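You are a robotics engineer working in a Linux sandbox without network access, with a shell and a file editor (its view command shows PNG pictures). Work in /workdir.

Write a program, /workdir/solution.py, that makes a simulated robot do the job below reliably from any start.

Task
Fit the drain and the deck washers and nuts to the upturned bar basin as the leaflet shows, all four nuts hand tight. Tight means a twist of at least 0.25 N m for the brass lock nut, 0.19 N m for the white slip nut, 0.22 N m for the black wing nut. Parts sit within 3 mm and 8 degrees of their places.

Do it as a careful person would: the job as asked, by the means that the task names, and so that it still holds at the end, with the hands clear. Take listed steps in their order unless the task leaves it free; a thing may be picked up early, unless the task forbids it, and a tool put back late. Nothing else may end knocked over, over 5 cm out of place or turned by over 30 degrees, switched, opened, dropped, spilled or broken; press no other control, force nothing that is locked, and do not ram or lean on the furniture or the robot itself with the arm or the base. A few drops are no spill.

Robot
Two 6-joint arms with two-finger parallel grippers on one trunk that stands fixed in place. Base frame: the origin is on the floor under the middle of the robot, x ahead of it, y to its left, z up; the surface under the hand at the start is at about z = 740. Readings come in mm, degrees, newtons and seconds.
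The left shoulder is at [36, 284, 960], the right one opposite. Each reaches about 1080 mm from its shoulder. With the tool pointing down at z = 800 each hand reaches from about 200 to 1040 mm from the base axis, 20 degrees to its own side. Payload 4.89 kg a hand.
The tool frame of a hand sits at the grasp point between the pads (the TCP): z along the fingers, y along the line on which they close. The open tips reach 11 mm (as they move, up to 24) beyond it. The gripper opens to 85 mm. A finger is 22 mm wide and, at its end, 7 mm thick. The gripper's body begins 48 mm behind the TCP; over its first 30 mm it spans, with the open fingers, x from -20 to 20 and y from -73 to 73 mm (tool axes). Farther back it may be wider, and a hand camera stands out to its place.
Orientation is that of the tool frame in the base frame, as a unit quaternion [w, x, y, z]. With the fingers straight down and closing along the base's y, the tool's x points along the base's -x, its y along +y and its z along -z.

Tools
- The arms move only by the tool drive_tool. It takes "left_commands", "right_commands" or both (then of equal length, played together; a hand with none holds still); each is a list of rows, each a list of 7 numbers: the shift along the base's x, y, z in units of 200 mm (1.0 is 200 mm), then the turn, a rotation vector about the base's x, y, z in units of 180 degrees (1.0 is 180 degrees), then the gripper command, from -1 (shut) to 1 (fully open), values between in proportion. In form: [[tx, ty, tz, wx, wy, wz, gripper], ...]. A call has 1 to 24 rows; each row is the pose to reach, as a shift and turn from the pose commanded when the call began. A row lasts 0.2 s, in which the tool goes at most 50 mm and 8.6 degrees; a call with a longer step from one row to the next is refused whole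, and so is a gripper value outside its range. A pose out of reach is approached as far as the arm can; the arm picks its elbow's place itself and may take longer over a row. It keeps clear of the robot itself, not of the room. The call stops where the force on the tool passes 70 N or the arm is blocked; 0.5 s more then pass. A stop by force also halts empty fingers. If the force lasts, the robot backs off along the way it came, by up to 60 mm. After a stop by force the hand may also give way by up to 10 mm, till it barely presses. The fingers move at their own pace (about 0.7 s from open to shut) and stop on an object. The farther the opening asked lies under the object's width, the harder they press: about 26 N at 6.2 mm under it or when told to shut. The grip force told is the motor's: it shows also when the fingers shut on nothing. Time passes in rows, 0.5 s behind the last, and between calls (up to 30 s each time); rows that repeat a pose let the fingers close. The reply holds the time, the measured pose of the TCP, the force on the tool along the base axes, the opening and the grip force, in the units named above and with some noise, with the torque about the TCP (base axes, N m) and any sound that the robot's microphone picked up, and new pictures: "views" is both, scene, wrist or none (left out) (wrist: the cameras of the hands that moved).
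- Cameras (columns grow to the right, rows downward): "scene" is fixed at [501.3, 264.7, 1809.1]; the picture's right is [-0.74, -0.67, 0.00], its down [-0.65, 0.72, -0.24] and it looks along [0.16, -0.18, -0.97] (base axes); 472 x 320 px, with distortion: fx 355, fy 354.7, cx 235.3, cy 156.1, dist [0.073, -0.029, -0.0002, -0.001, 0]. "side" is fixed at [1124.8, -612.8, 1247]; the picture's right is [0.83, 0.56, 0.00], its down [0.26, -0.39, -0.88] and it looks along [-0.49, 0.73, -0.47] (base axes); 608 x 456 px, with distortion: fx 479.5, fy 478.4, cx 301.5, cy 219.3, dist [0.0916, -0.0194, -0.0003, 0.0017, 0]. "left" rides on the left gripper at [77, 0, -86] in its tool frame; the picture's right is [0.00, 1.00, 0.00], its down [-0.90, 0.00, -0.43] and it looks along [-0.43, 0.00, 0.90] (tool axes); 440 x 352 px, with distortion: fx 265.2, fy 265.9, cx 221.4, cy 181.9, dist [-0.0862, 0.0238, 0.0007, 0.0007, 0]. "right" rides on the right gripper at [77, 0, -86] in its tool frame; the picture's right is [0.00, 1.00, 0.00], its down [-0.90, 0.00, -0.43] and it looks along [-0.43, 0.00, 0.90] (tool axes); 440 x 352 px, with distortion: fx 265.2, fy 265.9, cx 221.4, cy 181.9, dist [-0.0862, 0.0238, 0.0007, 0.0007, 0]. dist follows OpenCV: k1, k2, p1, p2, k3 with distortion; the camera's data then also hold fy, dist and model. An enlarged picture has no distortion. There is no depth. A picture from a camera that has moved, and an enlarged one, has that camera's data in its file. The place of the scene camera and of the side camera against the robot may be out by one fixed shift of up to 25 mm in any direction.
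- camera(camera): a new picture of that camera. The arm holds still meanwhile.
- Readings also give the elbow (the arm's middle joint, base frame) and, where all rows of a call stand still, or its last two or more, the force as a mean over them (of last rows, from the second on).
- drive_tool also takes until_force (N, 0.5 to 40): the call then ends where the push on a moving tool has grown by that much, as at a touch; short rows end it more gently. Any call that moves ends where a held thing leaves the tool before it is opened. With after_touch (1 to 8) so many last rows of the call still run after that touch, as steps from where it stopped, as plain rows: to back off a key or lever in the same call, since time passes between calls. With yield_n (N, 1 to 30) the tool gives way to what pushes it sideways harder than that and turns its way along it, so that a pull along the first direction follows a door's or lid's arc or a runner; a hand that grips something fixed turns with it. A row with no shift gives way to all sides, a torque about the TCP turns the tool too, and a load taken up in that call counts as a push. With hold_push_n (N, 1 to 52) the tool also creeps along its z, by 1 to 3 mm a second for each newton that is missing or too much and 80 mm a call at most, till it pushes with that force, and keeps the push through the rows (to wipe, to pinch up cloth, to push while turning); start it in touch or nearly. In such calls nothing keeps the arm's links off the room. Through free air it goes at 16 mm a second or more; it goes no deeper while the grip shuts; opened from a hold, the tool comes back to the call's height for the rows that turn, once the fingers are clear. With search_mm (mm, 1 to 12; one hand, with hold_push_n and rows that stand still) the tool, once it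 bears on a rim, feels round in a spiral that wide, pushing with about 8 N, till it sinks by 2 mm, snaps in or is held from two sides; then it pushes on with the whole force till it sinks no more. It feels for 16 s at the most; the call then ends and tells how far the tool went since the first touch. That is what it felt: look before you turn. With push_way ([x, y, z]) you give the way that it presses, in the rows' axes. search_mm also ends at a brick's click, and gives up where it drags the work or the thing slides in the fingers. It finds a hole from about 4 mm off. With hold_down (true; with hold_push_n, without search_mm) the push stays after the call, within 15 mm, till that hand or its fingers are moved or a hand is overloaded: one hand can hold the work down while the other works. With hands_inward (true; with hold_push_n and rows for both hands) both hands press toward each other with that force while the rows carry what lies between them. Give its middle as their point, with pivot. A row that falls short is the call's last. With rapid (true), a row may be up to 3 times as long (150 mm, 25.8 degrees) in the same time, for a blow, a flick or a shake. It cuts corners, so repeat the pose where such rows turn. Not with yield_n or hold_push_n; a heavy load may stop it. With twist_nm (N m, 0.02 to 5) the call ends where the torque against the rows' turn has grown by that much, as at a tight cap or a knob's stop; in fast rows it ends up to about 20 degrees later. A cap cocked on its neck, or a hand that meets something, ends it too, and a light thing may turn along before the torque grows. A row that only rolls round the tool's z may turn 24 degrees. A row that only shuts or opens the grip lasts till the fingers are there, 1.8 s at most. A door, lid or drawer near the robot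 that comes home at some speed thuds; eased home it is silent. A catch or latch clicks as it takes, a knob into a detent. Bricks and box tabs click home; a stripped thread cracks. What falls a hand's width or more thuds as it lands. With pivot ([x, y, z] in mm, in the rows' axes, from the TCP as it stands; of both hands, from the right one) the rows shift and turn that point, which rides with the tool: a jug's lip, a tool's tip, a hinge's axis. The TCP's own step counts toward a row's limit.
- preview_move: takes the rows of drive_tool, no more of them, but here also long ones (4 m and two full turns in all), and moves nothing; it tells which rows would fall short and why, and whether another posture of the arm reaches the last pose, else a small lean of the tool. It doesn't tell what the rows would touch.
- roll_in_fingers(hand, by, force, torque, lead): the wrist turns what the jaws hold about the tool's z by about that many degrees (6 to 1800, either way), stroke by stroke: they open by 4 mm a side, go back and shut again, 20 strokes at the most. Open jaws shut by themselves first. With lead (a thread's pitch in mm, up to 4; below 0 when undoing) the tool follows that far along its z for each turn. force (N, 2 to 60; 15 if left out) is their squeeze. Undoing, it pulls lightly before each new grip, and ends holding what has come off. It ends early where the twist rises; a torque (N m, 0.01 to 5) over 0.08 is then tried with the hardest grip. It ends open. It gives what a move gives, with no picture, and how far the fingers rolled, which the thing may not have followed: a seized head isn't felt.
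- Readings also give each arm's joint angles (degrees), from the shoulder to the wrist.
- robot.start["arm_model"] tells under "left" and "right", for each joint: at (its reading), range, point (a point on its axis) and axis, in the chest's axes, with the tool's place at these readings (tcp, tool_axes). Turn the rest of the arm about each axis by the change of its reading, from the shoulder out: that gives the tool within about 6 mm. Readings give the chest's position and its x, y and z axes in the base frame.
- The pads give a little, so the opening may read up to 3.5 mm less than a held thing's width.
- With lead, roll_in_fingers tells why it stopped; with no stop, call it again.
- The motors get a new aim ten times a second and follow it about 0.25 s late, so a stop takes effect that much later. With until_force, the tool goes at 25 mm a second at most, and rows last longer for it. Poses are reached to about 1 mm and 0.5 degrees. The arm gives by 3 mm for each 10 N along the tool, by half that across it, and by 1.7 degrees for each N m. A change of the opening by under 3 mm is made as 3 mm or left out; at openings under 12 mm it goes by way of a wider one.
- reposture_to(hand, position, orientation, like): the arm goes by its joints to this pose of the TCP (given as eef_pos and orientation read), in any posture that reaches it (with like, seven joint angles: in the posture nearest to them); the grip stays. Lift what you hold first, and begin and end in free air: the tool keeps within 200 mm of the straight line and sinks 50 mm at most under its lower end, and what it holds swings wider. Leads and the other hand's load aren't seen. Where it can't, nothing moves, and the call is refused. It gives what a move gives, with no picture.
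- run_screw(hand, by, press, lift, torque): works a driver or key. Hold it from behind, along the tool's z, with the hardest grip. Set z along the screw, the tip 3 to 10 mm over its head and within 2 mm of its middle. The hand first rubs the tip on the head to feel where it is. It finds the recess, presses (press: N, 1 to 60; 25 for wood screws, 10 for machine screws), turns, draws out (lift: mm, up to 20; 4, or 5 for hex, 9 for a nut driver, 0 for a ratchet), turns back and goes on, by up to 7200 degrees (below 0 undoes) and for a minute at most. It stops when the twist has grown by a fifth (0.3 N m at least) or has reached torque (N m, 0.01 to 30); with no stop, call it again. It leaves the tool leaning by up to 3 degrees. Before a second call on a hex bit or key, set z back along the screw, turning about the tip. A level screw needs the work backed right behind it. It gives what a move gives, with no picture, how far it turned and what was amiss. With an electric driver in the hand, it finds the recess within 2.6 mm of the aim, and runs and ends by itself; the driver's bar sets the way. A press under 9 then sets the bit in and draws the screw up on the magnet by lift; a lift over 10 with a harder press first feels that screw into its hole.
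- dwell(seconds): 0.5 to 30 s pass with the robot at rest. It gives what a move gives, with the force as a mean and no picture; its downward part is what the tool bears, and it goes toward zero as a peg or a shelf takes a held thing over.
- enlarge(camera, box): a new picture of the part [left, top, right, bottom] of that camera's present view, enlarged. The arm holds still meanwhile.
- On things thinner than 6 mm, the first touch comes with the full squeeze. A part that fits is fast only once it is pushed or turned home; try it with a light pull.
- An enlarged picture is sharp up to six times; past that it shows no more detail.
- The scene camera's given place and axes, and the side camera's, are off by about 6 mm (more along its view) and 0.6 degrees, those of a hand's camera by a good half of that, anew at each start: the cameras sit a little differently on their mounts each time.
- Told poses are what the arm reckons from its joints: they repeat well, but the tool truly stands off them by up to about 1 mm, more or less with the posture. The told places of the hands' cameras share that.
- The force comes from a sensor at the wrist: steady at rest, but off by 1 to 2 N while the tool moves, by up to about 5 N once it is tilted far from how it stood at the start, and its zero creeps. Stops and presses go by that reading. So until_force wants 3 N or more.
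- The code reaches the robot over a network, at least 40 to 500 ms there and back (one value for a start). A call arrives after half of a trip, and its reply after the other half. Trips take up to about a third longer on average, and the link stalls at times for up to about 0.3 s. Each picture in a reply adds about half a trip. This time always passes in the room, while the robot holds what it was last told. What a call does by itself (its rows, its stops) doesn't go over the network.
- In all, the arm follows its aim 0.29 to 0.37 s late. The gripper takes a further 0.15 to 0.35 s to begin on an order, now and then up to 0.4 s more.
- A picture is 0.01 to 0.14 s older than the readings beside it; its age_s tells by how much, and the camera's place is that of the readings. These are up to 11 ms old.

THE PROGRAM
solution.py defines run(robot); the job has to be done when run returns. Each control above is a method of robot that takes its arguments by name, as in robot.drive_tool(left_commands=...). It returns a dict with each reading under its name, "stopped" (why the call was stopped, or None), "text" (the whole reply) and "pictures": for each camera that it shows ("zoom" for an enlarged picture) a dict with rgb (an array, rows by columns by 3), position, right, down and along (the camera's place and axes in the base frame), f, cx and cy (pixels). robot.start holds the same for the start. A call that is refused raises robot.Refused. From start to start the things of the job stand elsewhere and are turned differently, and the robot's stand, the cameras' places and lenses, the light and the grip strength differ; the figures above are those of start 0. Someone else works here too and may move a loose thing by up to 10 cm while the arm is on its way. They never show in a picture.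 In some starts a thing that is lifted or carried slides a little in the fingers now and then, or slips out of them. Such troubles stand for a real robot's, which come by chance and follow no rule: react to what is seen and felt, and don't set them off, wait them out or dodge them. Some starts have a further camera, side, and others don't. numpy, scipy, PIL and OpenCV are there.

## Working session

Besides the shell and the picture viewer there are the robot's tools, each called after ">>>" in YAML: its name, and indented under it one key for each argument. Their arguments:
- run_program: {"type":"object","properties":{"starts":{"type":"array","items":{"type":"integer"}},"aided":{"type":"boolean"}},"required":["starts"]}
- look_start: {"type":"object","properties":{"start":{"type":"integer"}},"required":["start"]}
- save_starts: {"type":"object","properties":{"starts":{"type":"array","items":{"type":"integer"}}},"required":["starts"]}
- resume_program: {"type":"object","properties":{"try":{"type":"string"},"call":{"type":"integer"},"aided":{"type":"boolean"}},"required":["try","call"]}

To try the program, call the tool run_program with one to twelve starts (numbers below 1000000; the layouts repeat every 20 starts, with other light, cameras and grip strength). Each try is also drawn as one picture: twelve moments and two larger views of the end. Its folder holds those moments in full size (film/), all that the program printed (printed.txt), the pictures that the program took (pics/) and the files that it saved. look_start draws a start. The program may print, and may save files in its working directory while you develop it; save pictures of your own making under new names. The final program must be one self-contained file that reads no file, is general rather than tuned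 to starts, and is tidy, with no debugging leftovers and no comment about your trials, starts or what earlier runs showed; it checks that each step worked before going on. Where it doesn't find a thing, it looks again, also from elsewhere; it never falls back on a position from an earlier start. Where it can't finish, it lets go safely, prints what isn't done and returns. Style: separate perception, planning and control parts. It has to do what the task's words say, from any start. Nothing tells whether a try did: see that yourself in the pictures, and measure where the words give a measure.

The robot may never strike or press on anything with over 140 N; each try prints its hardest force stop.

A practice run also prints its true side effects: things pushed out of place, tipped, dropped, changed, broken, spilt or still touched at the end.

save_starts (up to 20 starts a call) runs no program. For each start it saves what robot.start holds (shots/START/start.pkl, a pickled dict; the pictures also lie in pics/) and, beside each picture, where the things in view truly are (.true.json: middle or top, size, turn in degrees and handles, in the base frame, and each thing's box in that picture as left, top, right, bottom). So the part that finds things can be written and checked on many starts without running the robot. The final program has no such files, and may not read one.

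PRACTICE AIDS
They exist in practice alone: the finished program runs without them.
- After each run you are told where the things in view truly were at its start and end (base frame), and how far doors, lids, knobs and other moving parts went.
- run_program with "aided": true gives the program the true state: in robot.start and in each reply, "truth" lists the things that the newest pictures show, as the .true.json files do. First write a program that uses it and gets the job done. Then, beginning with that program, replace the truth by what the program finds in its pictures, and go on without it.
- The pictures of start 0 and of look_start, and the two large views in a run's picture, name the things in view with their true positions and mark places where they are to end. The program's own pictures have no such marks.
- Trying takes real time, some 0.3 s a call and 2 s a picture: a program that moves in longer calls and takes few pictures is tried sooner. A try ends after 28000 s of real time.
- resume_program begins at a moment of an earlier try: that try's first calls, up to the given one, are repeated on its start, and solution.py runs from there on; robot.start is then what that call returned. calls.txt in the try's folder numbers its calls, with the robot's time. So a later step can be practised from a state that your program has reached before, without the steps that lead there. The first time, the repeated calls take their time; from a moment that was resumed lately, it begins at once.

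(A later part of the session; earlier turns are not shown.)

```bash
cd /workdir; sed -n 1,520p solution.py
```

```text
"""Fit the deck washers, the wing nuts and the drain to an upturned bar basin, as its leaflet shows.

The file has five parts: the catalogue of things, geometry, perception, planning and control,
and at the end the job that ties them together.  Lengths are in mm and angles in degrees.
"""
from collections import Counter
from contextlib import suppress
from dataclasses import dataclass, field
from functools import lru_cache
from itertools import chain, combinations, islice, product

import cv2
import numpy as np
from numpy.lib.stride_tricks import sliding_window_view
from scipy.optimize import least_squares
from scipy.spatial.transform import Rotation

# ======================================================================================
# Catalogue
# ======================================================================================

TABLE_Z = 740.0
RAIL_HEIGHT, RAIL_HALF_WIDTH = 12.0, 14.0

# The basin, about its drain: u runs toward the tap shanks, v across; heights are over the table.
DECK_U, DECK_V, DECK_HEIGHT = (-123.0, 207.0), 160.0, 8.0
BOWL_U, BOWL_V, BOWL_HEIGHT = 102.0, 143.0, 128.0
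SHANK_U, SHANK_V = 166.8, 75.0
THREAD_PITCH, THREAD_LENGTH = 2.0, 8.5
DRAIN_RIM = 3.0         # the rim stands this far over the bore

SEAT_TOLERANCE = 2.5
TWIST_AIM, TWIST_LEAST = 2.0, 1.35      # multiples of the twist at which a nut is tight


@dataclass(frozen=True, eq=False)
class Kind:
    """A round thing.  Its place is the middle of its top face."""
    name: str
    edges: tuple            # radii of the edges of the top face
    face: float             # a radius at which the face shows its colour
    tint: str
    height: float
    radius: float           # where it is widest
    width: float = 0.0      # where it is gripped
    depth: float = 0.0      # how far the finger tips go below the top face
    offset: float = 0.0     # how far from its middle it is gripped: a soft ring is taken by its wall
    touch: float = 0.0      # the opening at which both finger tips stand on its top face
    rail: float = 0.0       # how far the rail on which it is laid out runs to either side of it at least
    under: tuple = ()       # radii of the edges of its foot, if that differs from the top
    flange: float = 0.0     # the thickness of a flange round its foot
    wings: float = 0.0      # how far down from its top face its wings reach

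    @property
    def topples(self):
        return self.height > self.radius

    @property
    def thin(self):
        """Flat finger tips ride over such a part where it lies on a bare surface."""
        return self.height < 3.0

    @property
    def lying_height(self):
        """How high over the table its top is before it is taken."""
        return self.height + (RAIL_HEIGHT if self.rail else 0.0)


DECK_WASHER = Kind("steel deck washer", (21.0, 11.1), 16.0, "steel", 2.0, 21.0, 42.0, 6.0, touch=29.0, rail=45.0)
WING_NUT = Kind("black wing nut", (15.0, 10.9), 13.0, "black", 36.0, 22.0, 30.0, 16.0, touch=18.0,
                under=(18.0, 10.9), flange=4.0, wings=24.0)
GASKET = Kind("black drain gasket", (28.95, 23.7), 26.2, "black", 4.0, 29.0, 8.2, 4.0, 24.9, touch=49.5, rail=45.0)
RED_RING = Kind("red friction ring", (29.0, 23.6), 26.2, "red", 2.0, 29.0, 58.0, 6.0, touch=49.5, rail=80.0)
LOCK_NUT = Kind("brass lock nut", (28.5, 24.4), 26.4, "brass", 13.0, 29.5, 57.0, 9.5, touch=49.5)
TAIL_WASHER = Kind("white tailpiece washer", (15.0, 12.9), 14.0, "white", 12.0, 18.0, 30.0, 6.0,
                   under=(18.0, 12.9), flange=4.0)
TAILPIECE = Kind("chrome tailpiece", (18.4, 16.4), 17.4, "chrome", 100.0, 19.0, 37.0, 28.0,
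                 under=(21.0, 16.4), flange=2.0)
SLIP_NUT = Kind("white slip nut", (27.0, 19.4), 23.2, "white", 17.0, 28.0, 54.0, 12.0, touch=45.0, under=(27.0, 21.5))
DRAIN = Kind("drain", (12.9,), 16.0, "steel bore", 161.0, 22.5)
SHANK = Kind("tap shank", (6.45,), 8.2, "brass bore", 36.0, 10.5)


@dataclass(frozen=True, eq=False)
class Step:
    """One line of the leaflet.  Heights are those of the part's foot over the table."""
    kind: Kind
    post: Kind              # what the part goes on to
    entry: float            # where it meets that
    carry: float            # how far down the fingers have to take it at least
    seat: float             # where it ends
    twist: float = 0.0      # N m at which a nut is tight
    shank: int = 0          # on which of the two


LEAFLET = [Step(DECK_WASHER, SHANK, 36.0, 26.0, 8.0, shank=0),
           Step(DECK_WASHER, SHANK, 36.0, 26.0, 8.0, shank=1),
           Step(WING_NUT, SHANK, 36.0, 20.0, 10.0, 0.22, shank=0),
           Step(WING_NUT, SHANK, 36.0, 20.0, 10.0, 0.22, shank=1),
           Step(GASKET, DRAIN, 164.0, 172.0, 128.0),
           Step(RED_RING, DRAIN, 164.0, 142.0, 132.0),
           Step(LOCK_NUT, DRAIN, 164.0, 147.5, 134.0, 0.25),
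           Step(TAIL_WASHER, DRAIN, 164.0, 163.0, 161.0),
           Step(TAILPIECE, TAIL_WASHER, 173.0, 167.0, 165.0),
           Step(SLIP_NUT, TAILPIECE, 265.0, 210.0, 154.5, 0.19)]

# ======================================================================================
# Geometry
# ======================================================================================

UP = np.array([0.0, 0.0, 1.0])


def unit(vector):
    vector = np.asarray(vector, float)
    return vector / np.linalg.norm(vector, axis=-1, keepdims=True)


def rotation(rotvec):
    return cv2.Rodrigues(np.radians(np.asarray(rotvec, float)))[0]


def rotvec_of(matrix):
    return Rotation.from_matrix(matrix).as_rotvec(degrees=True)


def angle_between(a, b):
    return float(np.degrees(np.arctan2(np.linalg.norm(np.cross(a, b)), np.dot(a, b))))


def swing(a, b):
    """The smallest rotation that takes direction a to direction b."""
    normal = np.cross(a, b)
    if np.linalg.norm(normal) < 1e-9:
        return np.eye(3)
    return rotation(unit(normal) * angle_between(a, b))


def heading(vector):
    return float(np.degrees(np.arctan2(vector[1], vector[0])))


def direction(yaw):
    return np.array([np.cos(np.radians(yaw)), np.sin(np.radians(yaw)), 0.0])


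def wrap(angle, period=360.0):
    return (angle + period / 2) % period - period / 2


def flat_distance(a, b):
    return float(np.hypot(a[0] - b[0], a[1] - b[1]))


def tool_axes(yaw, pitch=0.0):
    """The tool pointing down, its fingers raised by pitch toward yaw, its camera trailing."""
    return rotation(yaw * UP) @ rotation([0.0, -pitch, 0.0]) @ np.diag([-1.0, 1.0, -1.0])


@dataclass(frozen=True, eq=False)
class Pose:
    """A frame: its origin and its axes (as columns) in the base frame."""
    p: np.ndarray
    R: np.ndarray

    def to_base(self, points):
        return np.asarray(points, float) @ self.R.T + self.p

    def to_local(self, points):
        return (np.asarray(points, float) - self.p) @ self.R

    def then(self, other):
        """The other pose, given in this frame, in the base frame."""
        return Pose(self.to_base(other.p), self.R @ other.R)

    def inverse(self):
        return Pose(-self.p @ self.R, self.R.T)

    def shifted(self, by):
        return Pose(self.p + by, self.R)

    def turned(self, matrix, about):
        return Pose(about + matrix @ (self.p - about), matrix @ self.R)

    def near(self, other):
        return np.linalg.norm(other.p - self.p) < 0.5 and np.linalg.norm(other.R - self.R) < 0.005

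    @property
    def yaw(self):
        return heading(self.R[:, 1]) - 90.0


# ======================================================================================
# Perception
# ======================================================================================

@dataclass(eq=False)
class Ring:
    """A round thing as it was seen: the middle and the outward normal of its top face."""
    kind: Kind
    centre: np.ndarray
    axis: np.ndarray = field(default_factory=UP.copy)
    support: float = 0.0    # the share of its edges that the picture shows
    wings: float = 0.0      # the heading of a wing nut's wings

    @property
    def foot(self):
        return self.centre - self.kind.height * self.axis

    @property
    def middle(self):
        return self.centre - self.kind.height / 2 * self.axis

    @property
    def tilt(self):
        return angle_between(self.axis, UP)

    @property
    def level(self):
        return self.tilt < 8.0

    @property
    def toppled(self):
        """Whether it is too far over to be taken by its top."""
        return self.tilt > 35.0 and not self.kind.offset

    @property
    def lying(self):
        return 60.0 < self.tilt < 135.0 and bool(self.kind.under)

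    @property
    def inverted(self):
        return self.tilt >= 135.0 and bool(self.kind.under)

    def reversed(self):
        return Ring(self.kind, self.foot, -self.axis, self.support)

    def circle(self, radius, count=96, below=0.0):
        """Points and tangents of a circle about its axis."""
        turn = np.linspace(0.0, 2 * np.pi, count, endpoint=False)
        frame = swing(UP, self.axis)
        spokes = np.c_[np.cos(turn), np.sin(turn), 0 * turn] @ frame.T
        return self.centre - below * self.axis + radius * spokes, np.cross(self.axis, spokes)

    def face_edges(self, eye):
        """Points and tangents of the edges of its upper face.  On a thin ring of one even colour,
        a wall that faces the eye shows its lower edge and not its upper."""
        radii, below = (self.kind.under, self.kind.height) if self.inverted else (self.kind.edges, 0.0)
        points, tangents = map(np.vstack, zip(*[self.circle(radius, below=below) for radius in radii]))
        if self.kind.rail and self.kind.tint != "steel":
            outward = np.repeat([1.0, -1.0], len(points) // 2)
            facing = outward * (np.cross(tangents, self.axis) * unit(eye - points)).sum(axis=1)
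            points = points - np.clip(facing / 0.02, 0.0, 1.0)[:, None] * self.kind.height * self.axis
        return points, tangents

    def side_edges(self, eye):
        """Points and tangents of what its side shows to an eye: the top rim, the rims of the foot, the flanks."""
        kind = self.kind
        body, foot, shoulder = kind.edges[0], kind.under[0], kind.height - kind.flange
        out = np.cross(self.axis, np.cross(eye - self.centre, self.axis))
        near_side = np.arccos(min(0.9, body / np.linalg.norm(out)))
        eye_level = (self.centre - eye) @ self.axis

        def spokes(spread, count):
            turn = np.linspace(-spread, spread, count)[:, None]
            return np.cos(turn) * unit(out) + np.sin(turn) * np.cross(self.axis, unit(out))

        edges = []
        for radius, below, open_to_eye in ((body, 0.0, eye_level < -20.0), (foot, shoulder, False),
                                           (foot, kind.height, eye_level > kind.height + 20.0)):
            rim = spokes(3.05 if open_to_eye else near_side, 40)
            edges.append((self.centre - below * self.axis + radius * rim, np.cross(self.axis, rim)))
        depths = np.linspace(kind.wings, kind.height, 36)[:, None]
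        radii = np.where(depths > shoulder, foot, body)
        edges += [(self.centre - depths * self.axis + radii * spoke, 0 * depths + self.axis)
                  for spoke in spokes(near_side, 2)]
        return tuple(map(np.vstack, zip(*edges)))


def told_pose(picture):
    """Where the robot says that the camera of this picture is."""
    left, _, right = np.linalg.svd(np.array([picture["right"], picture["down"], picture["along"]]).T)
    return Pose(np.array(picture["position"], float), left @ right)


class View:
    """An enlarged (hence undistorted) picture and the place of its camera."""

    def __init__(self, picture, correction=np.zeros(6)):
        self.told = told_pose(picture)
        self.focal = float(picture["f"])
        self.middle = np.array([picture["cx"], picture["cy"]], float)
        self.rgb = np.asarray(picture["rgb"], np.float32)
        self.correct(correction)
        smooth = cv2.GaussianBlur(np.sqrt(self.rgb + 4.0), (0, 0), 1.0)
        self.slopes = [cv2.Sobel(smooth, cv2.CV_32F, dx, 1 - dx) / 8 for dx in (1, 0)]
        self.grain = max(0.012, float(np.median(np.linalg.norm(self.slopes[0], axis=2))))

    def correct(self, correction):
        """Apply a shift and a turn of the camera on its mount."""
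        self.camera = Pose(self.told.to_base(correction[:3]), self.told.R @ rotation(correction[3:]))

    def project(self, points):
        local = self.camera.to_local(points)
        return local[..., :2] / np.maximum(local[..., 2:], 1.0) * self.focal + self.middle

    def on_level(self, pixels, z):
        """Where the rays of these pixels meet a level plane."""
        rays = np.c_[(np.asarray(pixels, float) - self.middle) / self.focal, np.ones(len(pixels))] @ self.camera.R.T
        return self.camera.p + rays * ((z - self.camera.p[2]) / np.minimum(rays[:, 2:], -0.2))

    def shows(self, pixels, margin=2.0):
        size = np.array(self.rgb.shape[1::-1]) - 1
        return np.all((pixels >= margin) & (pixels <= size - margin), axis=-1)

    def pixels_per_mm(self, point):
        return self.focal / np.linalg.norm(point - self.camera.p)

    @staticmethod
    def sample(image, pixels):
        grid = np.ascontiguousarray(pixels, np.float32)
        values = cv2.remap(image, grid if grid.ndim == 3 else grid[None], None, cv2.INTER_LINEAR,
                           borderMode=cv2.BORDER_REPLICATE)
        return values if grid.ndim == 3 else values[0]

    def colours_at(self, points):
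        return self.sample(self.rgb, self.project(points)) + 2.0

    def slope_along(self, pixels, normals):
        """The colour gradient at these pixels, in the given directions."""
        return sum(self.sample(self.slopes[i], pixels) * normals[..., i, None] for i in range(2))

    def outline(self, ring, whole=False):
        """Pixels of the ring's edges, and the edges' normals in the picture.  They are those of
        its upper face or, if it lies on its side, of that; the whole outline has both."""
        eye = self.camera.p
        edges = [ring.side_edges(eye) if ring.lying else ring.face_edges(eye)]
        if whole and ring.kind.flange:
            edges.append(ring.face_edges(eye) if ring.inverted else ring.side_edges(eye))
        points, tangents = map(np.vstack, zip(*edges))
        pixels = self.project(points)
        along = unit(self.project(points + 0.01 * tangents) - pixels + 1e-12)
        return pixels, np.c_[along[:, 1], -along[:, 0]]

    def edge_field(self, plane):
        """For each pixel of a resampled picture, its edge's normal as a complex number of twice that
        angle; its length goes from 0 for no edge to 1 for a clear one."""
        smooth = cv2.GaussianBlur(np.sqrt(plane + 4.0), (0, 0), 0.9)
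        slope = (cv2.Sobel(smooth, cv2.CV_32F, 1, 0) + 1j * cv2.Sobel(smooth, cv2.CV_32F, 0, 1)) / 8
        doubled = (slope * slope).sum(axis=2)
        return doubled / (np.abs(doubled) + (3 * self.grain) ** 2)


def edge_points(view, ring, reach, whole=False):
    """For points round the ring's edges, the strongest edge within reach (pixels) in the picture."""
    pixels, normals = view.outline(ring, whole)
    steps = np.linspace(-reach, reach, 21)
    strength = np.linalg.norm(view.slope_along(pixels[:, None] + steps[:, None] * normals[:, None],
                                               normals[:, None]), axis=2)
    peaks = (strength[:, 1:-1] >= strength[:, :-2]) & (strength[:, 1:-1] > strength[:, 2:])
    best = np.argmax(peaks * strength[:, 1:-1] * (1 - 0.5 * (steps[1:-1] / reach) ** 2), axis=1) + 1
    rows = np.arange(len(pixels))
    before, peak, after = (strength[rows, best + k] for k in (-1, 0, 1))
    offset = steps[best] + (steps[1] - steps[0]) * 0.5 * (before - after) / np.minimum(before - 2 * peak + after, -1e-9)
    found = pixels + np.clip(offset, -reach, reach)[:, None] * normals
    across = np.linalg.norm(view.slope_along(found, normals[:, ::-1] * [1, -1]), axis=1)
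    good = peaks[rows, best - 1] & (peak > 2.5 * view.grain) & (across < 0.6 * peak) & view.shows(pixels, reach)
    return found, normals, good


def edge_misses(view, ring, edges, whole=False):
    found, normals, good = edges
    return ((view.outline(ring, whole)[0] - found) * normals).sum(axis=1)[good]


def edge_support(view, ring, whole=False):
    """The share of the ring's edges that the picture shows."""
    scale = view.pixels_per_mm(ring.centre)
    edges = edge_points(view, ring, max(2.0, 0.6 * scale), whole)
    return float(np.sum(np.abs(edge_misses(view, ring, edges, whole)) < max(0.7, 0.3 * scale)) / len(edges[2]))


def fit_ring(view, guess, level_doubt=5.0, tilt_doubt=0.01, reach=1.5, whole=False):
    """Pull a ring onto its edges in the picture.  The doubts say how far its height and its
    tilt may be from the guess; reach (mm) how far its edges may be."""
    frame = swing(UP, guess.axis)
    scale = view.pixels_per_mm(guess.centre)
    noise = max(0.4, 0.1 * scale)

    def ring_at(x):
        shift = x[:3] if guess.lying else frame @ x[:3]
        return Ring(guess.kind, guess.centre + shift, frame @ rotation([x[3], x[4], 0.0]) @ UP)

    x = np.zeros(5)
    prior = np.diag(1 / np.array([20.0, 20.0, level_doubt, tilt_doubt, tilt_doubt]) ** 2)
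    for share in (1.0, 1.0, 0.7, 0.5, 0.4):
        window = max(2.0, reach * share * scale)
        edges = edge_points(view, ring_at(x), window, whole)
        if edges[2].sum() < 12:
            return Ring(guess.kind, guess.centre, guess.axis)
        misses = edge_misses(view, ring_at(x), edges, whole)
        jacobian = np.array([edge_misses(view, ring_at(x + step), edges, whole) - misses
                             for step in 0.01 * np.eye(5)]).T / 0.01
        step = np.zeros(5)
        for width in (0.5 * window, 0.25 * window, max(noise, 0.15 * window)):
            weights = 0.1 / noise ** 2 / (1 + ((misses + jacobian @ step) / width) ** 2) ** 2
            step = -np.linalg.solve(jacobian.T @ (weights[:, None] * jacobian) + prior,
                                    jacobian.T @ (weights * misses) + prior @ x)
        x = x + step
    ring = ring_at(x)
    ring.support = edge_support(view, ring, whole)
    return ring


def tint_matches(view, ring, on_post=False):
    """Whether the ring's face has the colour of its kind; for one that lies or leans far over, its side.
    On a post, only the half of it that is nearer to the camera counts."""
    kind = ring.kind
    face = ring.reversed() if ring.inverted else ring
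    aslant = ring.lying or kind.topples and face.tilt > 20.0
    if aslant:
        across = unit(np.cross(ring.axis, view.camera.p - ring.middle))
        face = Ring(kind, ring.middle)
        colours = view.colours_at(ring.middle + np.linspace(-13.0, 13.0, 27)[:, None] * across)
    else:
        points = face.circle(kind.face, 48)[0]
        nearest = np.argsort(np.linalg.norm(points - view.camera.p, axis=1))
        colours = view.colours_at(points[nearest[:24]] if on_post else points)
    red, green, blue = np.median(colours, axis=0)
    around, bore = (np.median(view.colours_at(face.circle(radius, 48)[0])[:, 1])
                    for radius in (kind.radius + (14.0 if aslant else 7.0), 0.7 * kind.edges[-1]))
    grey = blue > 0.72 * red
    ruddy = red > 1.6 * green and blue > 0.55 * green
    yellow = blue < 0.65 * green and red < 1.7 * green
    streaked = colours[:, 1].std() > 0.2 * colours[:, 1].mean()
    return {"black": grey and green < (0.95 if aslant and not ring.lying else 0.75) * around,
            "white": grey and green > 0.85 * around,
            "steel": grey and green > 0.4 * around,
            "red": ruddy,
            "brass": yellow,
            "chrome": grey and streaked if aslant else bore < 1.1 * around and not ruddy,
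            "steel bore": grey and bore < 0.7 * green,
            "brass bore": yellow and bore < 0.7 * green}[kind.tint]


def ring_peaks(view, guess, span, count):
    """Places in the guess's plane, within span of it, where the picture has edges like the ring's."""
    cell = float(np.clip(0.8 / view.pixels_per_mm(guess.centre), 0.35, 0.9))
    half = int((span + guess.kind.edges[0] + 3) / cell)
    frame = swing(UP, guess.axis)
    across, down = np.meshgrid(*[np.arange(-half, half + 1) * cell] * 2)
    pixels = view.project(guess.centre + across[..., None] * frame[:, 0] + down[..., None] * frame[:, 1])
    edges = view.edge_field(view.sample(view.rgb, pixels)) * view.shows(pixels)

    size = int((guess.kind.edges[0] + 3) / cell)
    x, y = np.meshgrid(*[np.arange(-size, size + 1) * cell] * 2)
    band = sum(np.exp(-0.5 * ((np.hypot(x, y) - radius) / 0.5) ** 2) / radius for radius in guess.kind.edges)
    turn = 2 * np.arctan2(y, x)
    score = sum(cv2.filter2D(np.float32(part), -1, np.float32(band * wave(turn) / band.sum()))
                for part, wave in ((edges.real, np.cos), (edges.imag, np.sin)))
    score[np.hypot(across, down) > span] = 0
    rings = []
    for _ in range(count):
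        row, column = np.unravel_index(np.argmax(score), score.shape)
        if score[row, column] < 0.2:
            break
        centre = guess.centre + across[row, column] * frame[:, 0] + down[row, column] * frame[:, 1]
        rings.append(Ring(guess.kind, centre, guess.axis, float(score[row, column])))
        cv2.circle(score, (int(column), int(row)), int(0.4 * guess.kind.edges[0] / cell), 0, -1)
    return rings


def find_rings(view, guess, span, count=1, level_doubt=6.0, tilt_doubt=8.0):
    """Rings of the guess's kind near it, the clearest first.  Their support is the mean of how
    well the template matched and how much of their edges the fit found."""
    rings = []
    for peak in ring_peaks(view, guess, span, count + 2):
        if peak.support < 0.4 or not tint_matches(view, peak):
            continue
        ring = fit_ring(view, peak, level_doubt, tilt_doubt)
        ring.support = (ring.support + peak.support) / 2
        if view.shows(view.outline(ring)[0]).mean() > 0.85 and tint_matches(view, ring):
            rings.append(ring)
    return apart(rings)[:count]


def apart(rings):
    """The clearest of the rings that are too near each other to be different things."""
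    kept = []
    for ring in sorted(rings, key=lambda r: -r.support):
        if all(flat_distance(ring.centre, other.centre) > 25.0 for other in kept):
            kept.append(ring)
    return kept


def measure_ring(view, guess, span=12.0, level_doubt=3.0, tilt_doubt=0.01, any_tint=False):
    """The ring in a close picture, or None.  Unless its level is sure, its template is tried at
    several distances; where it is found at about the guess's level, it is drawn toward that level."""
    sure = level_doubt < 1.0
    sight = unit(guess.centre - view.camera.p)
    step = 0.5 * np.linalg.norm(guess.centre - view.camera.p) / guess.kind.edges[0]
    best = None
    for farther in (0.0,) if sure else (0.0, step, -step, 2.2 * step, -2.2 * step):
        for peak in ring_peaks(view, Ring(guess.kind, guess.centre + farther * sight, guess.axis), span, 2):
            ring = fit_ring(view, peak, level_doubt if sure else 20.0, tilt_doubt, reach=1.0)
            if (any_tint or tint_matches(view, ring)) and (best is None or ring.support > best.support):
                best = ring
        if best is not None and best.support > 0.7:
            break
    if best is None or best.support < 0.4:
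        return None
    sight = best.centre - view.camera.p
    level = best.centre + sight * ((guess.centre - best.centre) @ best.axis) / (sight @ best.axis)
    if np.linalg.norm(level - best.centre) < 0.5 * step:
        return fit_ring(view, Ring(best.kind, level, best.axis), level_doubt, tilt_doubt, reach=0.6)
    return best


def ring_round_post(view, guess, top):
    """The ring round a post, at the guess or higher up to top, by as much of it as the post leaves in view; or None."""
```

>>> run_program:
  starts: [1000,1001,1002,1003,1004,1005,1006,1007,1008,1009,1010,1011]
  aided: false

```text
start 1000: the program ran to its end; ended at 1568 s after 747 calls; force stops 0; side effects: none; picture: runs/041_start1000/film.png
truly, at the start (base frame, mm): upturned bar basin middle [651.0, 76.0, 822.0], turned 91.0 degrees; black drain gasket middle [600.0, 360.0, 754.0], turned -90.0 degrees; red friction ring middle [679.0, 363.0, 753.0], turned -90.0 degrees; white tailpiece washer middle [701.0, 280.0, 746.0], turned 177.0 degrees; chrome tailpiece middle [871.0, 110.0, 790.0], turned 54.0 degrees; steel deck washer middle [608.0, -130.0, 753.0], turned -90.0 degrees; steel deck washer middle [670.0, -132.0, 753.0], turned -86.0 degrees; brass lock nut middle [938.0, 401.0, 746.0], turned 95.0 degrees; white slip nut middle [759.0, -194.0, 748.0], turned -61.0 degrees; black wing nut middle [615.0, 460.0, 758.0], turned 126.0 degrees; black wing nut middle [848.0, -280.0, 758.0], turned -3.0 degrees
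truly, at the end (base frame, mm): upturned bar basin middle [650.0, 75.0, 822.0], turned 91.0 degrees; black drain gasket middle [609.0, 75.0, 870.0], turned -92.0 degrees; red friction ring middle [608.0, 75.0, 873.0], turned -92.0 degrees; white tailpiece washer middle [607.0, 75.0, 907.0], turned 168.0 degrees; chrome tailpiece middle [607.0, 75.0, 955.0], turned 55.0 degrees; steel deck washer middle [777.0, 2.0, 749.0], turned 145.0 degrees; steel deck washer middle [774.0, 153.0, 749.0], turned 54.0 degrees; brass lock nut middle [608.0, 75.0, 880.0], turned 118.0 degrees; white slip nut middle [608.0, 75.0, 903.0], turned -56.0 degrees; black wing nut middle [773.0, 153.0, 768.0], turned 33.0 degrees; black wing nut middle [776.0, 3.0, 768.0], turned -152.0 degrees
Trying again: the brass lock nut is not where it was.
All parts are fitted and the four nuts are tight.

start 1001: the program ran to its end; ended at 1676 s after 707 calls; force stops 0; side effects: none; picture: runs/041_start1001/film.png
truly, at the start (base frame, mm): upturned bar basin middle [730.0, 91.0, 822.0], turned -94.0 degrees; black drain gasket middle [600.0, 360.0, 754.0], turned -90.0 degrees; red friction ring middle [698.0, 357.0, 753.0], turned -88.0 degrees; white tailpiece washer middle [518.0, 303.0, 746.0], turned 131.0 degrees; chrome tailpiece middle [610.0, -204.0, 790.0], turned 140.0 degrees; steel deck washer middle [608.0, -130.0, 753.0], turned -90.0 degrees; steel deck washer middle [676.0, -130.0, 753.0], turned -90.0 degrees; brass lock nut middle [779.0, 513.0, 746.0], turned 179.0 degrees; white slip nut middle [633.0, -337.0, 748.0], turned -139.0 degrees; black wing nut middle [620.0, 506.0, 758.0], turned 54.0 degrees; black wing nut middle [748.0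, -233.0, 758.0], turned -131.0 degrees
truly, at the end (base frame, mm): upturned bar basin middle [729.0, 91.0, 822.0], turned -94.0 degrees; black drain gasket middle [772.0, 87.0, 870.0], turned -93.0 degrees; red friction ring middle [771.0, 88.0, 873.0], turned -97.0 degrees; white tailpiece washer middle [771.0, 88.0, 907.0], turned 131.0 degrees; chrome tailpiece middle [771.0, 88.0, 955.0], turned 139.0 degrees; steel deck washer middle [599.0, 26.0, 749.0], turned -73.0 degrees; steel deck washer middle [610.0, 176.0, 749.0], turned -51.0 degrees; brass lock nut middle [771.0, 88.0, 880.0], turned 173.0 degrees; white slip nut middle [771.0, 88.0, 903.0], turned -120.0 degrees; black wing nut middle [610.0, 176.0, 768.0], turned -16.0 degrees; black wing nut middle [599.0, 26.0, 768.0], turned 161.0 degrees
All parts are fitted and the four nuts are tight.

start 1002: the program ran to its end; ended at 1566 s after 697 calls; force stops 0; side effects: none; picture: runs/041_start1002/film.png
truly, at the start (base frame, mm): upturned bar basin middle [811.0, -79.0, 822.0], turned -91.0 degrees; black drain gasket middle [650.0, 210.0, 754.0], turned -90.0 degrees; red friction ring middle [749.0, 206.0, 753.0], turned -93.0 degrees; white tailpiece washer middle [781.0, 159.0, 746.0], turned -63.0 degrees; chrome tailpiece middle [850.0, -309.0, 790.0], turned -1.0 degrees; steel deck washer middle [658.0, -280.0, 753.0], turned -90.0 degrees; steel deck washer middle [726.0, -280.0, 753.0], turned -90.0 degrees; brass lock nut middle [651.0, 392.0, 746.0], turned 81.0 degrees; white slip nut middle [650.0, -390.0, 748.0], turned -28.0 degrees; black wing nut middle [578.0, 170.0, 758.0], turned 94.0 degrees; black wing nut middle [920.0, -422.0,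 758.0], turned -33.0 degrees
truly, at the end (base frame, mm): upturned bar basin middle [811.0, -79.0, 822.0], turned -91.0 degrees; black drain gasket middle [853.0, -81.0, 870.0], turned -112.0 degrees; red friction ring middle [853.0, -81.0, 873.0], turned -83.0 degrees; white tailpiece washer middle [853.0, -80.0, 907.0], turned -124.0 degrees; chrome tailpiece middle [853.0, -80.0, 955.0], turned -2.0 degrees; steel deck washer middle [687.0, -3.0, 749.0], turned -50.0 degrees; steel deck washer middle [685.0, -152.0, 749.0], turned -63.0 degrees; brass lock nut middle [853.0, -80.0, 880.0], turned -145.0 degrees; white slip nut middle [853.0, -80.0, 903.0], turned -25.0 degrees; black wing nut middle [687.0, -3.0, 768.0], turned -4.0 degrees; black wing nut middle [685.0, -153.0, 768.0], turned -156.0 degrees
Trying again: the black wing nut is not where it was.
All parts are fitted and the four nuts are tight.

start 1003: the program ran to its end; ended at 1587 s after 826 calls; force stops 0; side effects: none; picture: runs/041_start1003/film.png
truly, at the start (base frame, mm): upturned bar basin middle [718.0, 96.0, 822.0], turned 98.0 degrees; black drain gasket middle [600.0, 360.0, 754.0], turned -90.0 degrees; red friction ring middle [690.0, 360.0, 753.0], turned -90.0 degrees; white tailpiece washer middle [707.0, 479.0, 754.0], turned -107.0 degrees; chrome tailpiece middle [645.0, -323.0, 790.0], turned -93.0 degrees; steel deck washer middle [608.0, -130.0, 753.0], turned -90.0 degrees; steel deck washer middle [676.0, -130.0, 753.0], turned -90.0 degrees; brass lock nut middle [738.0, 498.0, 746.0], turned 69.0 degrees; white slip nut middle [723.0, -210.0, 748.0], turned -66.0 degrees; black wing nut middle [856.0, 351.0, 758.0], turned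 167.0 degrees; black wing nut middle [897.0, -234.0, 758.0], turned 120.0 degrees
truly, at the end (base frame, mm): upturned bar basin middle [717.0, 96.0, 822.0], turned 98.0 degrees; black drain gasket middle [676.0, 89.0, 870.0], turned -89.0 degrees; red friction ring middle [676.0, 90.0, 873.0], turned -99.0 degrees; white tailpiece washer middle [676.0, 90.0, 907.0], turned -123.0 degrees; chrome tailpiece middle [676.0, 91.0, 955.0], turned -116.0 degrees; steel deck washer middle [852.0, 40.0, 749.0], turned -31.0 degrees; steel deck washer middle [831.0, 188.0, 749.0], turned -130.0 degrees; brass lock nut middle [676.0, 90.0, 880.0], turned 141.0 degrees; white slip nut middle [676.0, 90.0, 903.0], turned -67.0 degrees; black wing nut middle [831.0, 188.0, 768.0], turned 127.0 degrees; black wing nut middle [852.0, 39.0, 768.0], turned -93.0 degrees
Trying again: the white tailpiece washer slipped out of the left hand.
Trying again: the brass lock nut slipped out of the left hand.
Trying again: the brass lock nut slipped out of the left hand.
Trying again: the chrome tailpiece slipped out of the right hand.
All parts are fitted and the four nuts are tight.

start 1004: the program ran to its end; ended at 1714 s after 872 calls; force stops 0; side effects: none; picture: runs/041_start1004/film.png
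truly, at the start (base frame, mm): upturned bar basin middle [775.0, 68.0, 822.0], turned -81.0 degrees; black drain gasket middle [645.0, 307.0, 754.0], turned -88.0 degrees; red friction ring middle [740.0, 310.0, 753.0], turned -90.0 degrees; white tailpiece washer middle [557.0, 351.0, 746.0], turned -112.0 degrees; chrome tailpiece middle [848.0, -267.0, 790.0], turned 3.0 degrees; steel deck washer middle [658.0, -180.0, 753.0], turned -90.0 degrees; steel deck washer middle [726.0, -180.0, 753.0], turned -90.0 degrees; brass lock nut middle [755.0, 442.0, 746.0], turned -142.0 degrees; white slip nut middle [775.0, -328.0, 748.0], turned 75.0 degrees; black wing nut middle [853.0, 442.0, 758.0], turned 31.0 degrees; black wing nut middle [864.0, -196.0, 758.0], turned -104.0 degrees
truly, at the end (base frame, mm): upturned bar basin middle [775.0, 68.0, 822.0], turned -81.0 degrees; black drain gasket middle [816.0, 74.0, 870.0], turned -88.0 degrees; red friction ring middle [817.0, 74.0, 873.0], turned -93.0 degrees; white tailpiece washer middle [816.0, 74.0, 907.0], turned -80.0 degrees; chrome tailpiece middle [816.0, 74.0, 955.0], turned -137.0 degrees; steel deck washer middle [663.0, -25.0, 749.0], turned -130.0 degrees; steel deck washer middle [641.0, 123.0, 749.0], turned -130.0 degrees; brass lock nut middle [816.0, 74.0, 880.0], turned -148.0 degrees; white slip nut middle [816.0, 74.0, 903.0], turned -63.0 degrees; black wing nut middle [640.0, 123.0, 768.0], turned -8.0 degrees; black wing nut middle [663.0, -25.0, 768.0], turned 170.0 degrees
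All parts are fitted and the four nuts are tight.

start 1005: the program ran to its end; ended at 1437 s after 704 calls; force stops 0; side effects: none; picture: runs/041_start1005/film.png
truly, at the start (base frame, mm): upturned bar basin middle [788.0, -62.0, 822.0], turned -91.0 degrees; black drain gasket middle [641.0, 214.0, 754.0], turned -89.0 degrees; red friction ring middle [736.0, 210.0, 753.0], turned -95.0 degrees; white tailpiece washer middle [562.0, 58.0, 746.0], turned -98.0 degrees; chrome tailpiece middle [560.0, -282.0, 790.0], turned -164.0 degrees; steel deck washer middle [658.0, -280.0, 753.0], turned -90.0 degrees; steel deck washer middle [729.0, -277.0, 753.0], turned -91.0 degrees; brass lock nut middle [709.0, 294.0, 746.0], turned -102.0 degrees; white slip nut middle [678.0, -513.0, 748.0], turned -92.0 degrees; black wing nut middle [900.0, 160.0, 758.0], turned -158.0 degrees; black wing nut middle [809.0, -459.0, 758.0], turned 80.0 degrees
truly, at the end (base frame, mm): upturned bar basin middle [788.0, -62.0, 822.0], turned -91.0 degrees; black drain gasket middle [830.0, -64.0, 870.0], turned -91.0 degrees; red friction ring middle [830.0, -62.0, 873.0], turned -97.0 degrees; white tailpiece washer middle [830.0, -63.0, 907.0], turned -104.0 degrees; chrome tailpiece middle [829.0, -62.0, 955.0], turned 133.0 degrees; steel deck washer middle [665.0, 16.0, 749.0], turned -50.0 degrees; steel deck washer middle [661.0, -134.0, 749.0], turned -51.0 degrees; brass lock nut middle [830.0, -62.0, 880.0], turned -128.0 degrees; white slip nut middle [830.0, -62.0, 903.0], turned -92.0 degrees; black wing nut middle [664.0, 16.0, 768.0], turned 177.0 degrees; black wing nut middle [661.0, -134.0, 768.0], turned -16.0 degrees
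All parts are fitted and the four nuts are tight.

start 1006: the program ran to its end; ended at 1517 s after 705 calls; force stops 0; side effects: none; picture: runs/041_start1006/film.png
truly, at the start (base frame, mm): upturned bar basin middle [673.0, -61.0, 822.0], turned -95.0 degrees; black drain gasket middle [600.0, 210.0, 754.0], turned -90.0 degrees; red friction ring middle [697.0, 211.0, 753.0], turned -92.0 degrees; white tailpiece washer middle [811.0, 372.0, 746.0], turned 70.0 degrees; chrome tailpiece middle [559.0, -367.0, 790.0], turned 172.0 degrees; steel deck washer middle [608.0, -280.0, 753.0], turned -90.0 degrees; steel deck washer middle [672.0, -283.0, 753.0], turned -92.0 degrees; brass lock nut middle [892.0, 352.0, 746.0], turned -133.0 degrees; white slip nut middle [777.0, -512.0, 748.0], turned 76.0 degrees; black wing nut middle [836.0, 154.0, 758.0], turned -79.0 degrees; black wing nut middle [812.0, -374.0, 758.0], turned 52.0 degrees
truly, at the end (base frame, mm): upturned bar basin middle [673.0, -62.0, 822.0], turned -95.0 degrees; black drain gasket middle [715.0, -66.0, 870.0], turned -104.0 degrees; red friction ring middle [715.0, -65.0, 873.0], turned -108.0 degrees; white tailpiece washer middle [714.0, -65.0, 907.0], turned 59.0 degrees; chrome tailpiece middle [715.0, -65.0, 955.0], turned 160.0 degrees; steel deck washer middle [554.0, 24.0, 749.0], turned -50.0 degrees; steel deck washer middle [541.0, -126.0, 749.0], turned -53.0 degrees; brass lock nut middle [715.0, -65.0, 880.0], turned -138.0 degrees; white slip nut middle [715.0, -65.0, 903.0], turned 107.0 degrees; black wing nut middle [555.0, 24.0, 768.0], turned -9.0 degrees; black wing nut middle [542.0, -126.0, 768.0], turned -68.0 degrees
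All parts are fitted and the four nuts are tight.

start 1007: the program ran to its end; ended at 1532 s after 859 calls; force stops 0; side effects: none; picture: runs/041_start1007/film.png
truly, at the start (base frame, mm): upturned bar basin middle [695.0, 160.0, 822.0], turned -90.0 degrees; black drain gasket middle [600.0, 410.0, 754.0], turned -90.0 degrees; red friction ring middle [690.0, 410.0, 753.0], turned -90.0 degrees; white tailpiece washer middle [547.0, 405.0, 753.0], turned -76.0 degrees; chrome tailpiece middle [813.0, -256.0, 790.0], turned 61.0 degrees; steel deck washer middle [608.0, -80.0, 753.0], turned -90.0 degrees; steel deck washer middle [671.0, -79.0, 753.0], turned -95.0 degrees; brass lock nut middle [720.0, 534.0, 746.0], turned 102.0 degrees; white slip nut middle [911.0, -108.0, 748.0], turned 68.0 degrees; black wing nut middle [751.0, 357.0, 758.0], turned 84.0 degrees; black wing nut middle [790.0, -78.0, 758.0], turned 147.0 degrees
truly, at the end (base frame, mm): upturned bar basin middle [695.0, 160.0, 822.0], turned -90.0 degrees; black drain gasket middle [738.0, 159.0, 870.0], turned -90.0 degrees; red friction ring middle [737.0, 161.0, 873.0], turned -93.0 degrees; white tailpiece washer middle [737.0, 161.0, 907.0], turned -16.0 degrees; chrome tailpiece middle [737.0, 161.0, 955.0], turned -39.0 degrees; steel deck washer middle [570.0, 235.0, 749.0], turned -130.0 degrees; steel deck washer middle [570.0, 85.0, 749.0], turned -136.0 degrees; brass lock nut middle [737.0, 160.0, 880.0], turned 96.0 degrees; white slip nut middle [737.0, 160.0, 903.0], turned 55.0 degrees; black wing nut middle [570.0, 236.0, 768.0], turned 167.0 degrees; black wing nut middle [570.0, 86.0, 768.0], turned 168.0 degrees
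All parts are fitted and the four nuts are tight.

start 1008: the program ran to its end; ended at 1864 s after 912 calls; force stops 0; side effects: none; picture: runs/041_start1008/film.png
truly, at the start (base frame, mm): upturned bar basin middle [709.0, 157.0, 822.0], turned 93.0 degrees; black drain gasket middle [637.0, 410.0, 754.0], turned -86.0 degrees; red friction ring middle [740.0, 410.0, 753.0], turned -90.0 degrees; white tailpiece washer middle [775.0, 445.0, 746.0], turned 176.0 degrees; chrome tailpiece middle [812.0, -65.0, 790.0], turned -80.0 degrees; steel deck washer middle [658.0, -80.0, 753.0], turned -90.0 degrees; steel deck washer middle [726.0, -80.0, 753.0], turned -90.0 degrees; brass lock nut middle [877.0, 483.0, 746.0], turned -141.0 degrees; white slip nut middle [912.0, -169.0, 748.0], turned -16.0 degrees; black wing nut middle [660.0, 526.0, 758.0], turned -124.0 degrees; black wing nut middle [582.0, -177.0, 758.0], turned -128.0 degrees
truly, at the end (base frame, mm): upturned bar basin middle [709.0, 156.0, 822.0], turned 93.0 degrees; black drain gasket middle [667.0, 153.0, 870.0], turned -88.0 degrees; red friction ring middle [668.0, 154.0, 873.0], turned -106.0 degrees; white tailpiece washer middle [667.0, 153.0, 907.0], turned -89.0 degrees; chrome tailpiece middle [667.0, 153.0, 955.0], turned -100.0 degrees; steel deck washer middle [838.0, 88.0, 749.0], turned 50.0 degrees; steel deck washer middle [830.0, 238.0, 749.0], turned 50.0 degrees; brass lock nut middle [667.0, 154.0, 880.0], turned -149.0 degrees; white slip nut middle [667.0, 154.0, 903.0], turned -50.0 degrees; black wing nut middle [830.0, 238.0, 768.0], turned 126.0 degrees; black wing nut middle [838.0, 88.0, 768.0], turned 27.0 degrees
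All parts are fitted and the four nuts are tight.

start 1009: the program ran to its end; ended at 1640 s after 798 calls; force stops 0; side effects: none; picture: runs/041_start1009/film.png
truly, at the start (base frame, mm): upturned bar basin middle [681.0, 90.0, 822.0], turned -175.0 degrees; black drain gasket middle [600.0, 360.0, 754.0], turned -90.0 degrees; red friction ring middle [740.0, 360.0, 753.0], turned -88.0 degrees; white tailpiece washer middle [528.0, 323.0, 746.0], turned -104.0 degrees; chrome tailpiece middle [848.0, -157.0, 790.0], turned 27.0 degrees; steel deck washer middle [611.0, -128.0, 753.0], turned -88.0 degrees; steel deck washer middle [676.0, -130.0, 753.0], turned -90.0 degrees; brass lock nut middle [659.0, 534.0, 746.0], turned 88.0 degrees; white slip nut middle [805.0, -293.0, 748.0], turned -48.0 degrees; black wing nut middle [804.0, 463.0, 758.0], turned -90.0 degrees; black wing nut middle [664.0, -254.0, 758.0], turned -10.0 degrees; leaflet middle [983.0, 200.0, 873.0], turned -87.0 degrees
truly, at the end (base frame, mm): upturned bar basin middle [680.0, 89.0, 822.0], turned -175.0 degrees; black drain gasket middle [683.0, 47.0, 870.0], turned -94.0 degrees; red friction ring middle [684.0, 48.0, 873.0], turned -85.0 degrees; white tailpiece washer middle [684.0, 47.0, 907.0], turned -173.0 degrees; chrome tailpiece middle [684.0, 47.0, 955.0], turned 28.0 degrees; steel deck washer middle [595.0, 208.0, 749.0], turned -120.0 degrees; steel deck washer middle [745.0, 220.0, 749.0], turned -130.0 degrees; brass lock nut middle [684.0, 47.0, 880.0], turned 81.0 degrees; white slip nut middle [684.0, 47.0, 903.0], turned -49.0 degrees; black wing nut middle [596.0, 208.0, 768.0], turned -138.0 degrees; black wing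 nut middle [745.0, 220.0, 768.0], turned -53.0 degrees
Trying again: the chrome tailpiece slipped out of the right hand.
All parts are fitted and the four nuts are tight.

start 1010: the program ran to its end; ended at 1624 s after 671 calls; force stops 0; side effects: none; picture: runs/041_start1010/film.png
truly, at the start (base frame, mm): upturned bar basin middle [698.0, 76.0, 822.0], turned -83.0 degrees; black drain gasket middle [600.0, 310.0, 754.0], turned -90.0 degrees; red friction ring middle [686.0, 314.0, 753.0], turned -90.0 degrees; white tailpiece washer middle [615.0, 432.0, 746.0], turned -89.0 degrees; chrome tailpiece middle [741.0, -198.0, 790.0], turned 152.0 degrees; steel deck washer middle [616.0, -177.0, 753.0], turned -91.0 degrees; steel deck washer middle [676.0, -180.0, 753.0], turned -90.0 degrees; brass lock nut middle [636.0, 522.0, 746.0], turned -127.0 degrees; white slip nut middle [766.0, -327.0, 748.0], turned -23.0 degrees; black wing nut middle [834.0, 369.0, 758.0], turned 85.0 degrees; black wing nut middle [829.0, -207.0, 758.0], turned 110.0 degrees
truly, at the end (base frame, mm): upturned bar basin middle [698.0, 76.0, 822.0], turned -84.0 degrees; black drain gasket middle [741.0, 80.0, 870.0], turned -90.0 degrees; red friction ring middle [740.0, 81.0, 873.0], turned -91.0 degrees; white tailpiece washer middle [740.0, 80.0, 907.0], turned -92.0 degrees; chrome tailpiece middle [740.0, 80.0, 955.0], turned 115.0 degrees; steel deck washer middle [565.0, 136.0, 749.0], turned -132.0 degrees; steel deck washer middle [582.0, -13.0, 749.0], turned -131.0 degrees; brass lock nut middle [740.0, 80.0, 880.0], turned -134.0 degrees; white slip nut middle [740.0, 80.0, 903.0], turned -85.0 degrees; black wing nut middle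 [566.0, 136.0, 768.0], turned -8.0 degrees; black wing nut middle [582.0, -13.0, 768.0], turned 175.0 degrees
All parts are fitted and the four nuts are tight.

start 1011: the program ran to its end; ended at 1413 s after 702 calls; force stops 0; side effects: none; picture: runs/041_start1011/film.png
truly, at the start (base frame, mm): upturned bar basin middle [806.0, 82.0, 822.0], turned -87.0 degrees; black drain gasket middle [650.0, 310.0, 754.0], turned -90.0 degrees; red friction ring middle [740.0, 310.0, 753.0], turned -90.0 degrees; white tailpiece washer middle [648.0, 448.0, 746.0], turned -72.0 degrees; chrome tailpiece middle [665.0, -288.0, 790.0], turned 30.0 degrees; steel deck washer middle [653.0, -179.0, 753.0], turned -92.0 degrees; steel deck washer middle [726.0, -180.0, 753.0], turned -90.0 degrees; brass lock nut middle [752.0, 427.0, 746.0], turned 169.0 degrees; white slip nut middle [816.0, -179.0, 748.0], turned 21.0 degrees; black wing nut middle [672.0, 526.0, 758.0], turned -98.0 degrees; black wing nut middle [876.0, -337.0, 758.0], turned -131.0 degrees
truly, at the end (base frame, mm): upturned bar basin middle [807.0, 82.0, 822.0], turned -87.0 degrees; black drain gasket middle [849.0, 84.0, 870.0], turned -153.0 degrees; red friction ring middle [849.0, 84.0, 873.0], turned -53.0 degrees; white tailpiece washer middle [849.0, 84.0, 907.0], turned -73.0 degrees; chrome tailpiece middle [849.0, 84.0, 955.0], turned 30.0 degrees; steel deck washer middle [678.0, 150.0, 749.0], turned -132.0 degrees; steel deck washer middle [685.0, 1.0, 749.0], turned -130.0 degrees; brass lock nut middle [848.0, 84.0, 880.0], turned -158.0 degrees; white slip nut middle [848.0, 84.0, 903.0], turned 24.0 degrees; black wing nut middle [678.0, 151.0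, 768.0], turned 171.0 degrees; black wing nut middle [685.0, 1.0, 768.0], turned 172.0 degrees
All parts are fitted and the four nuts are tight.
```

```bash
cd /workdir; cp solution.py dev/final_041.py; ls runs/041_start1003; cat runs/041_start1003/printed.txt; tail -5 runs/041_start1003/calls.txt
```

```text
calls.txt
film
film.png
pics
printed.txt
solution.py
Trying again: the white tailpiece washer slipped out of the left hand.
Trying again: the brass lock nut slipped out of the left hand.
Trying again: the brass lock nut slipped out of the left hand.
Trying again: the chrome tailpiece slipped out of the right hand.
All parts are fitted and the four nuts are tight.
822 1576.8 s drive_tool
823 1580.4 s drive_tool
824 1581.5 s drive_tool
825 1582.8 s drive_tool
826 1587.2 s drive_tool
```

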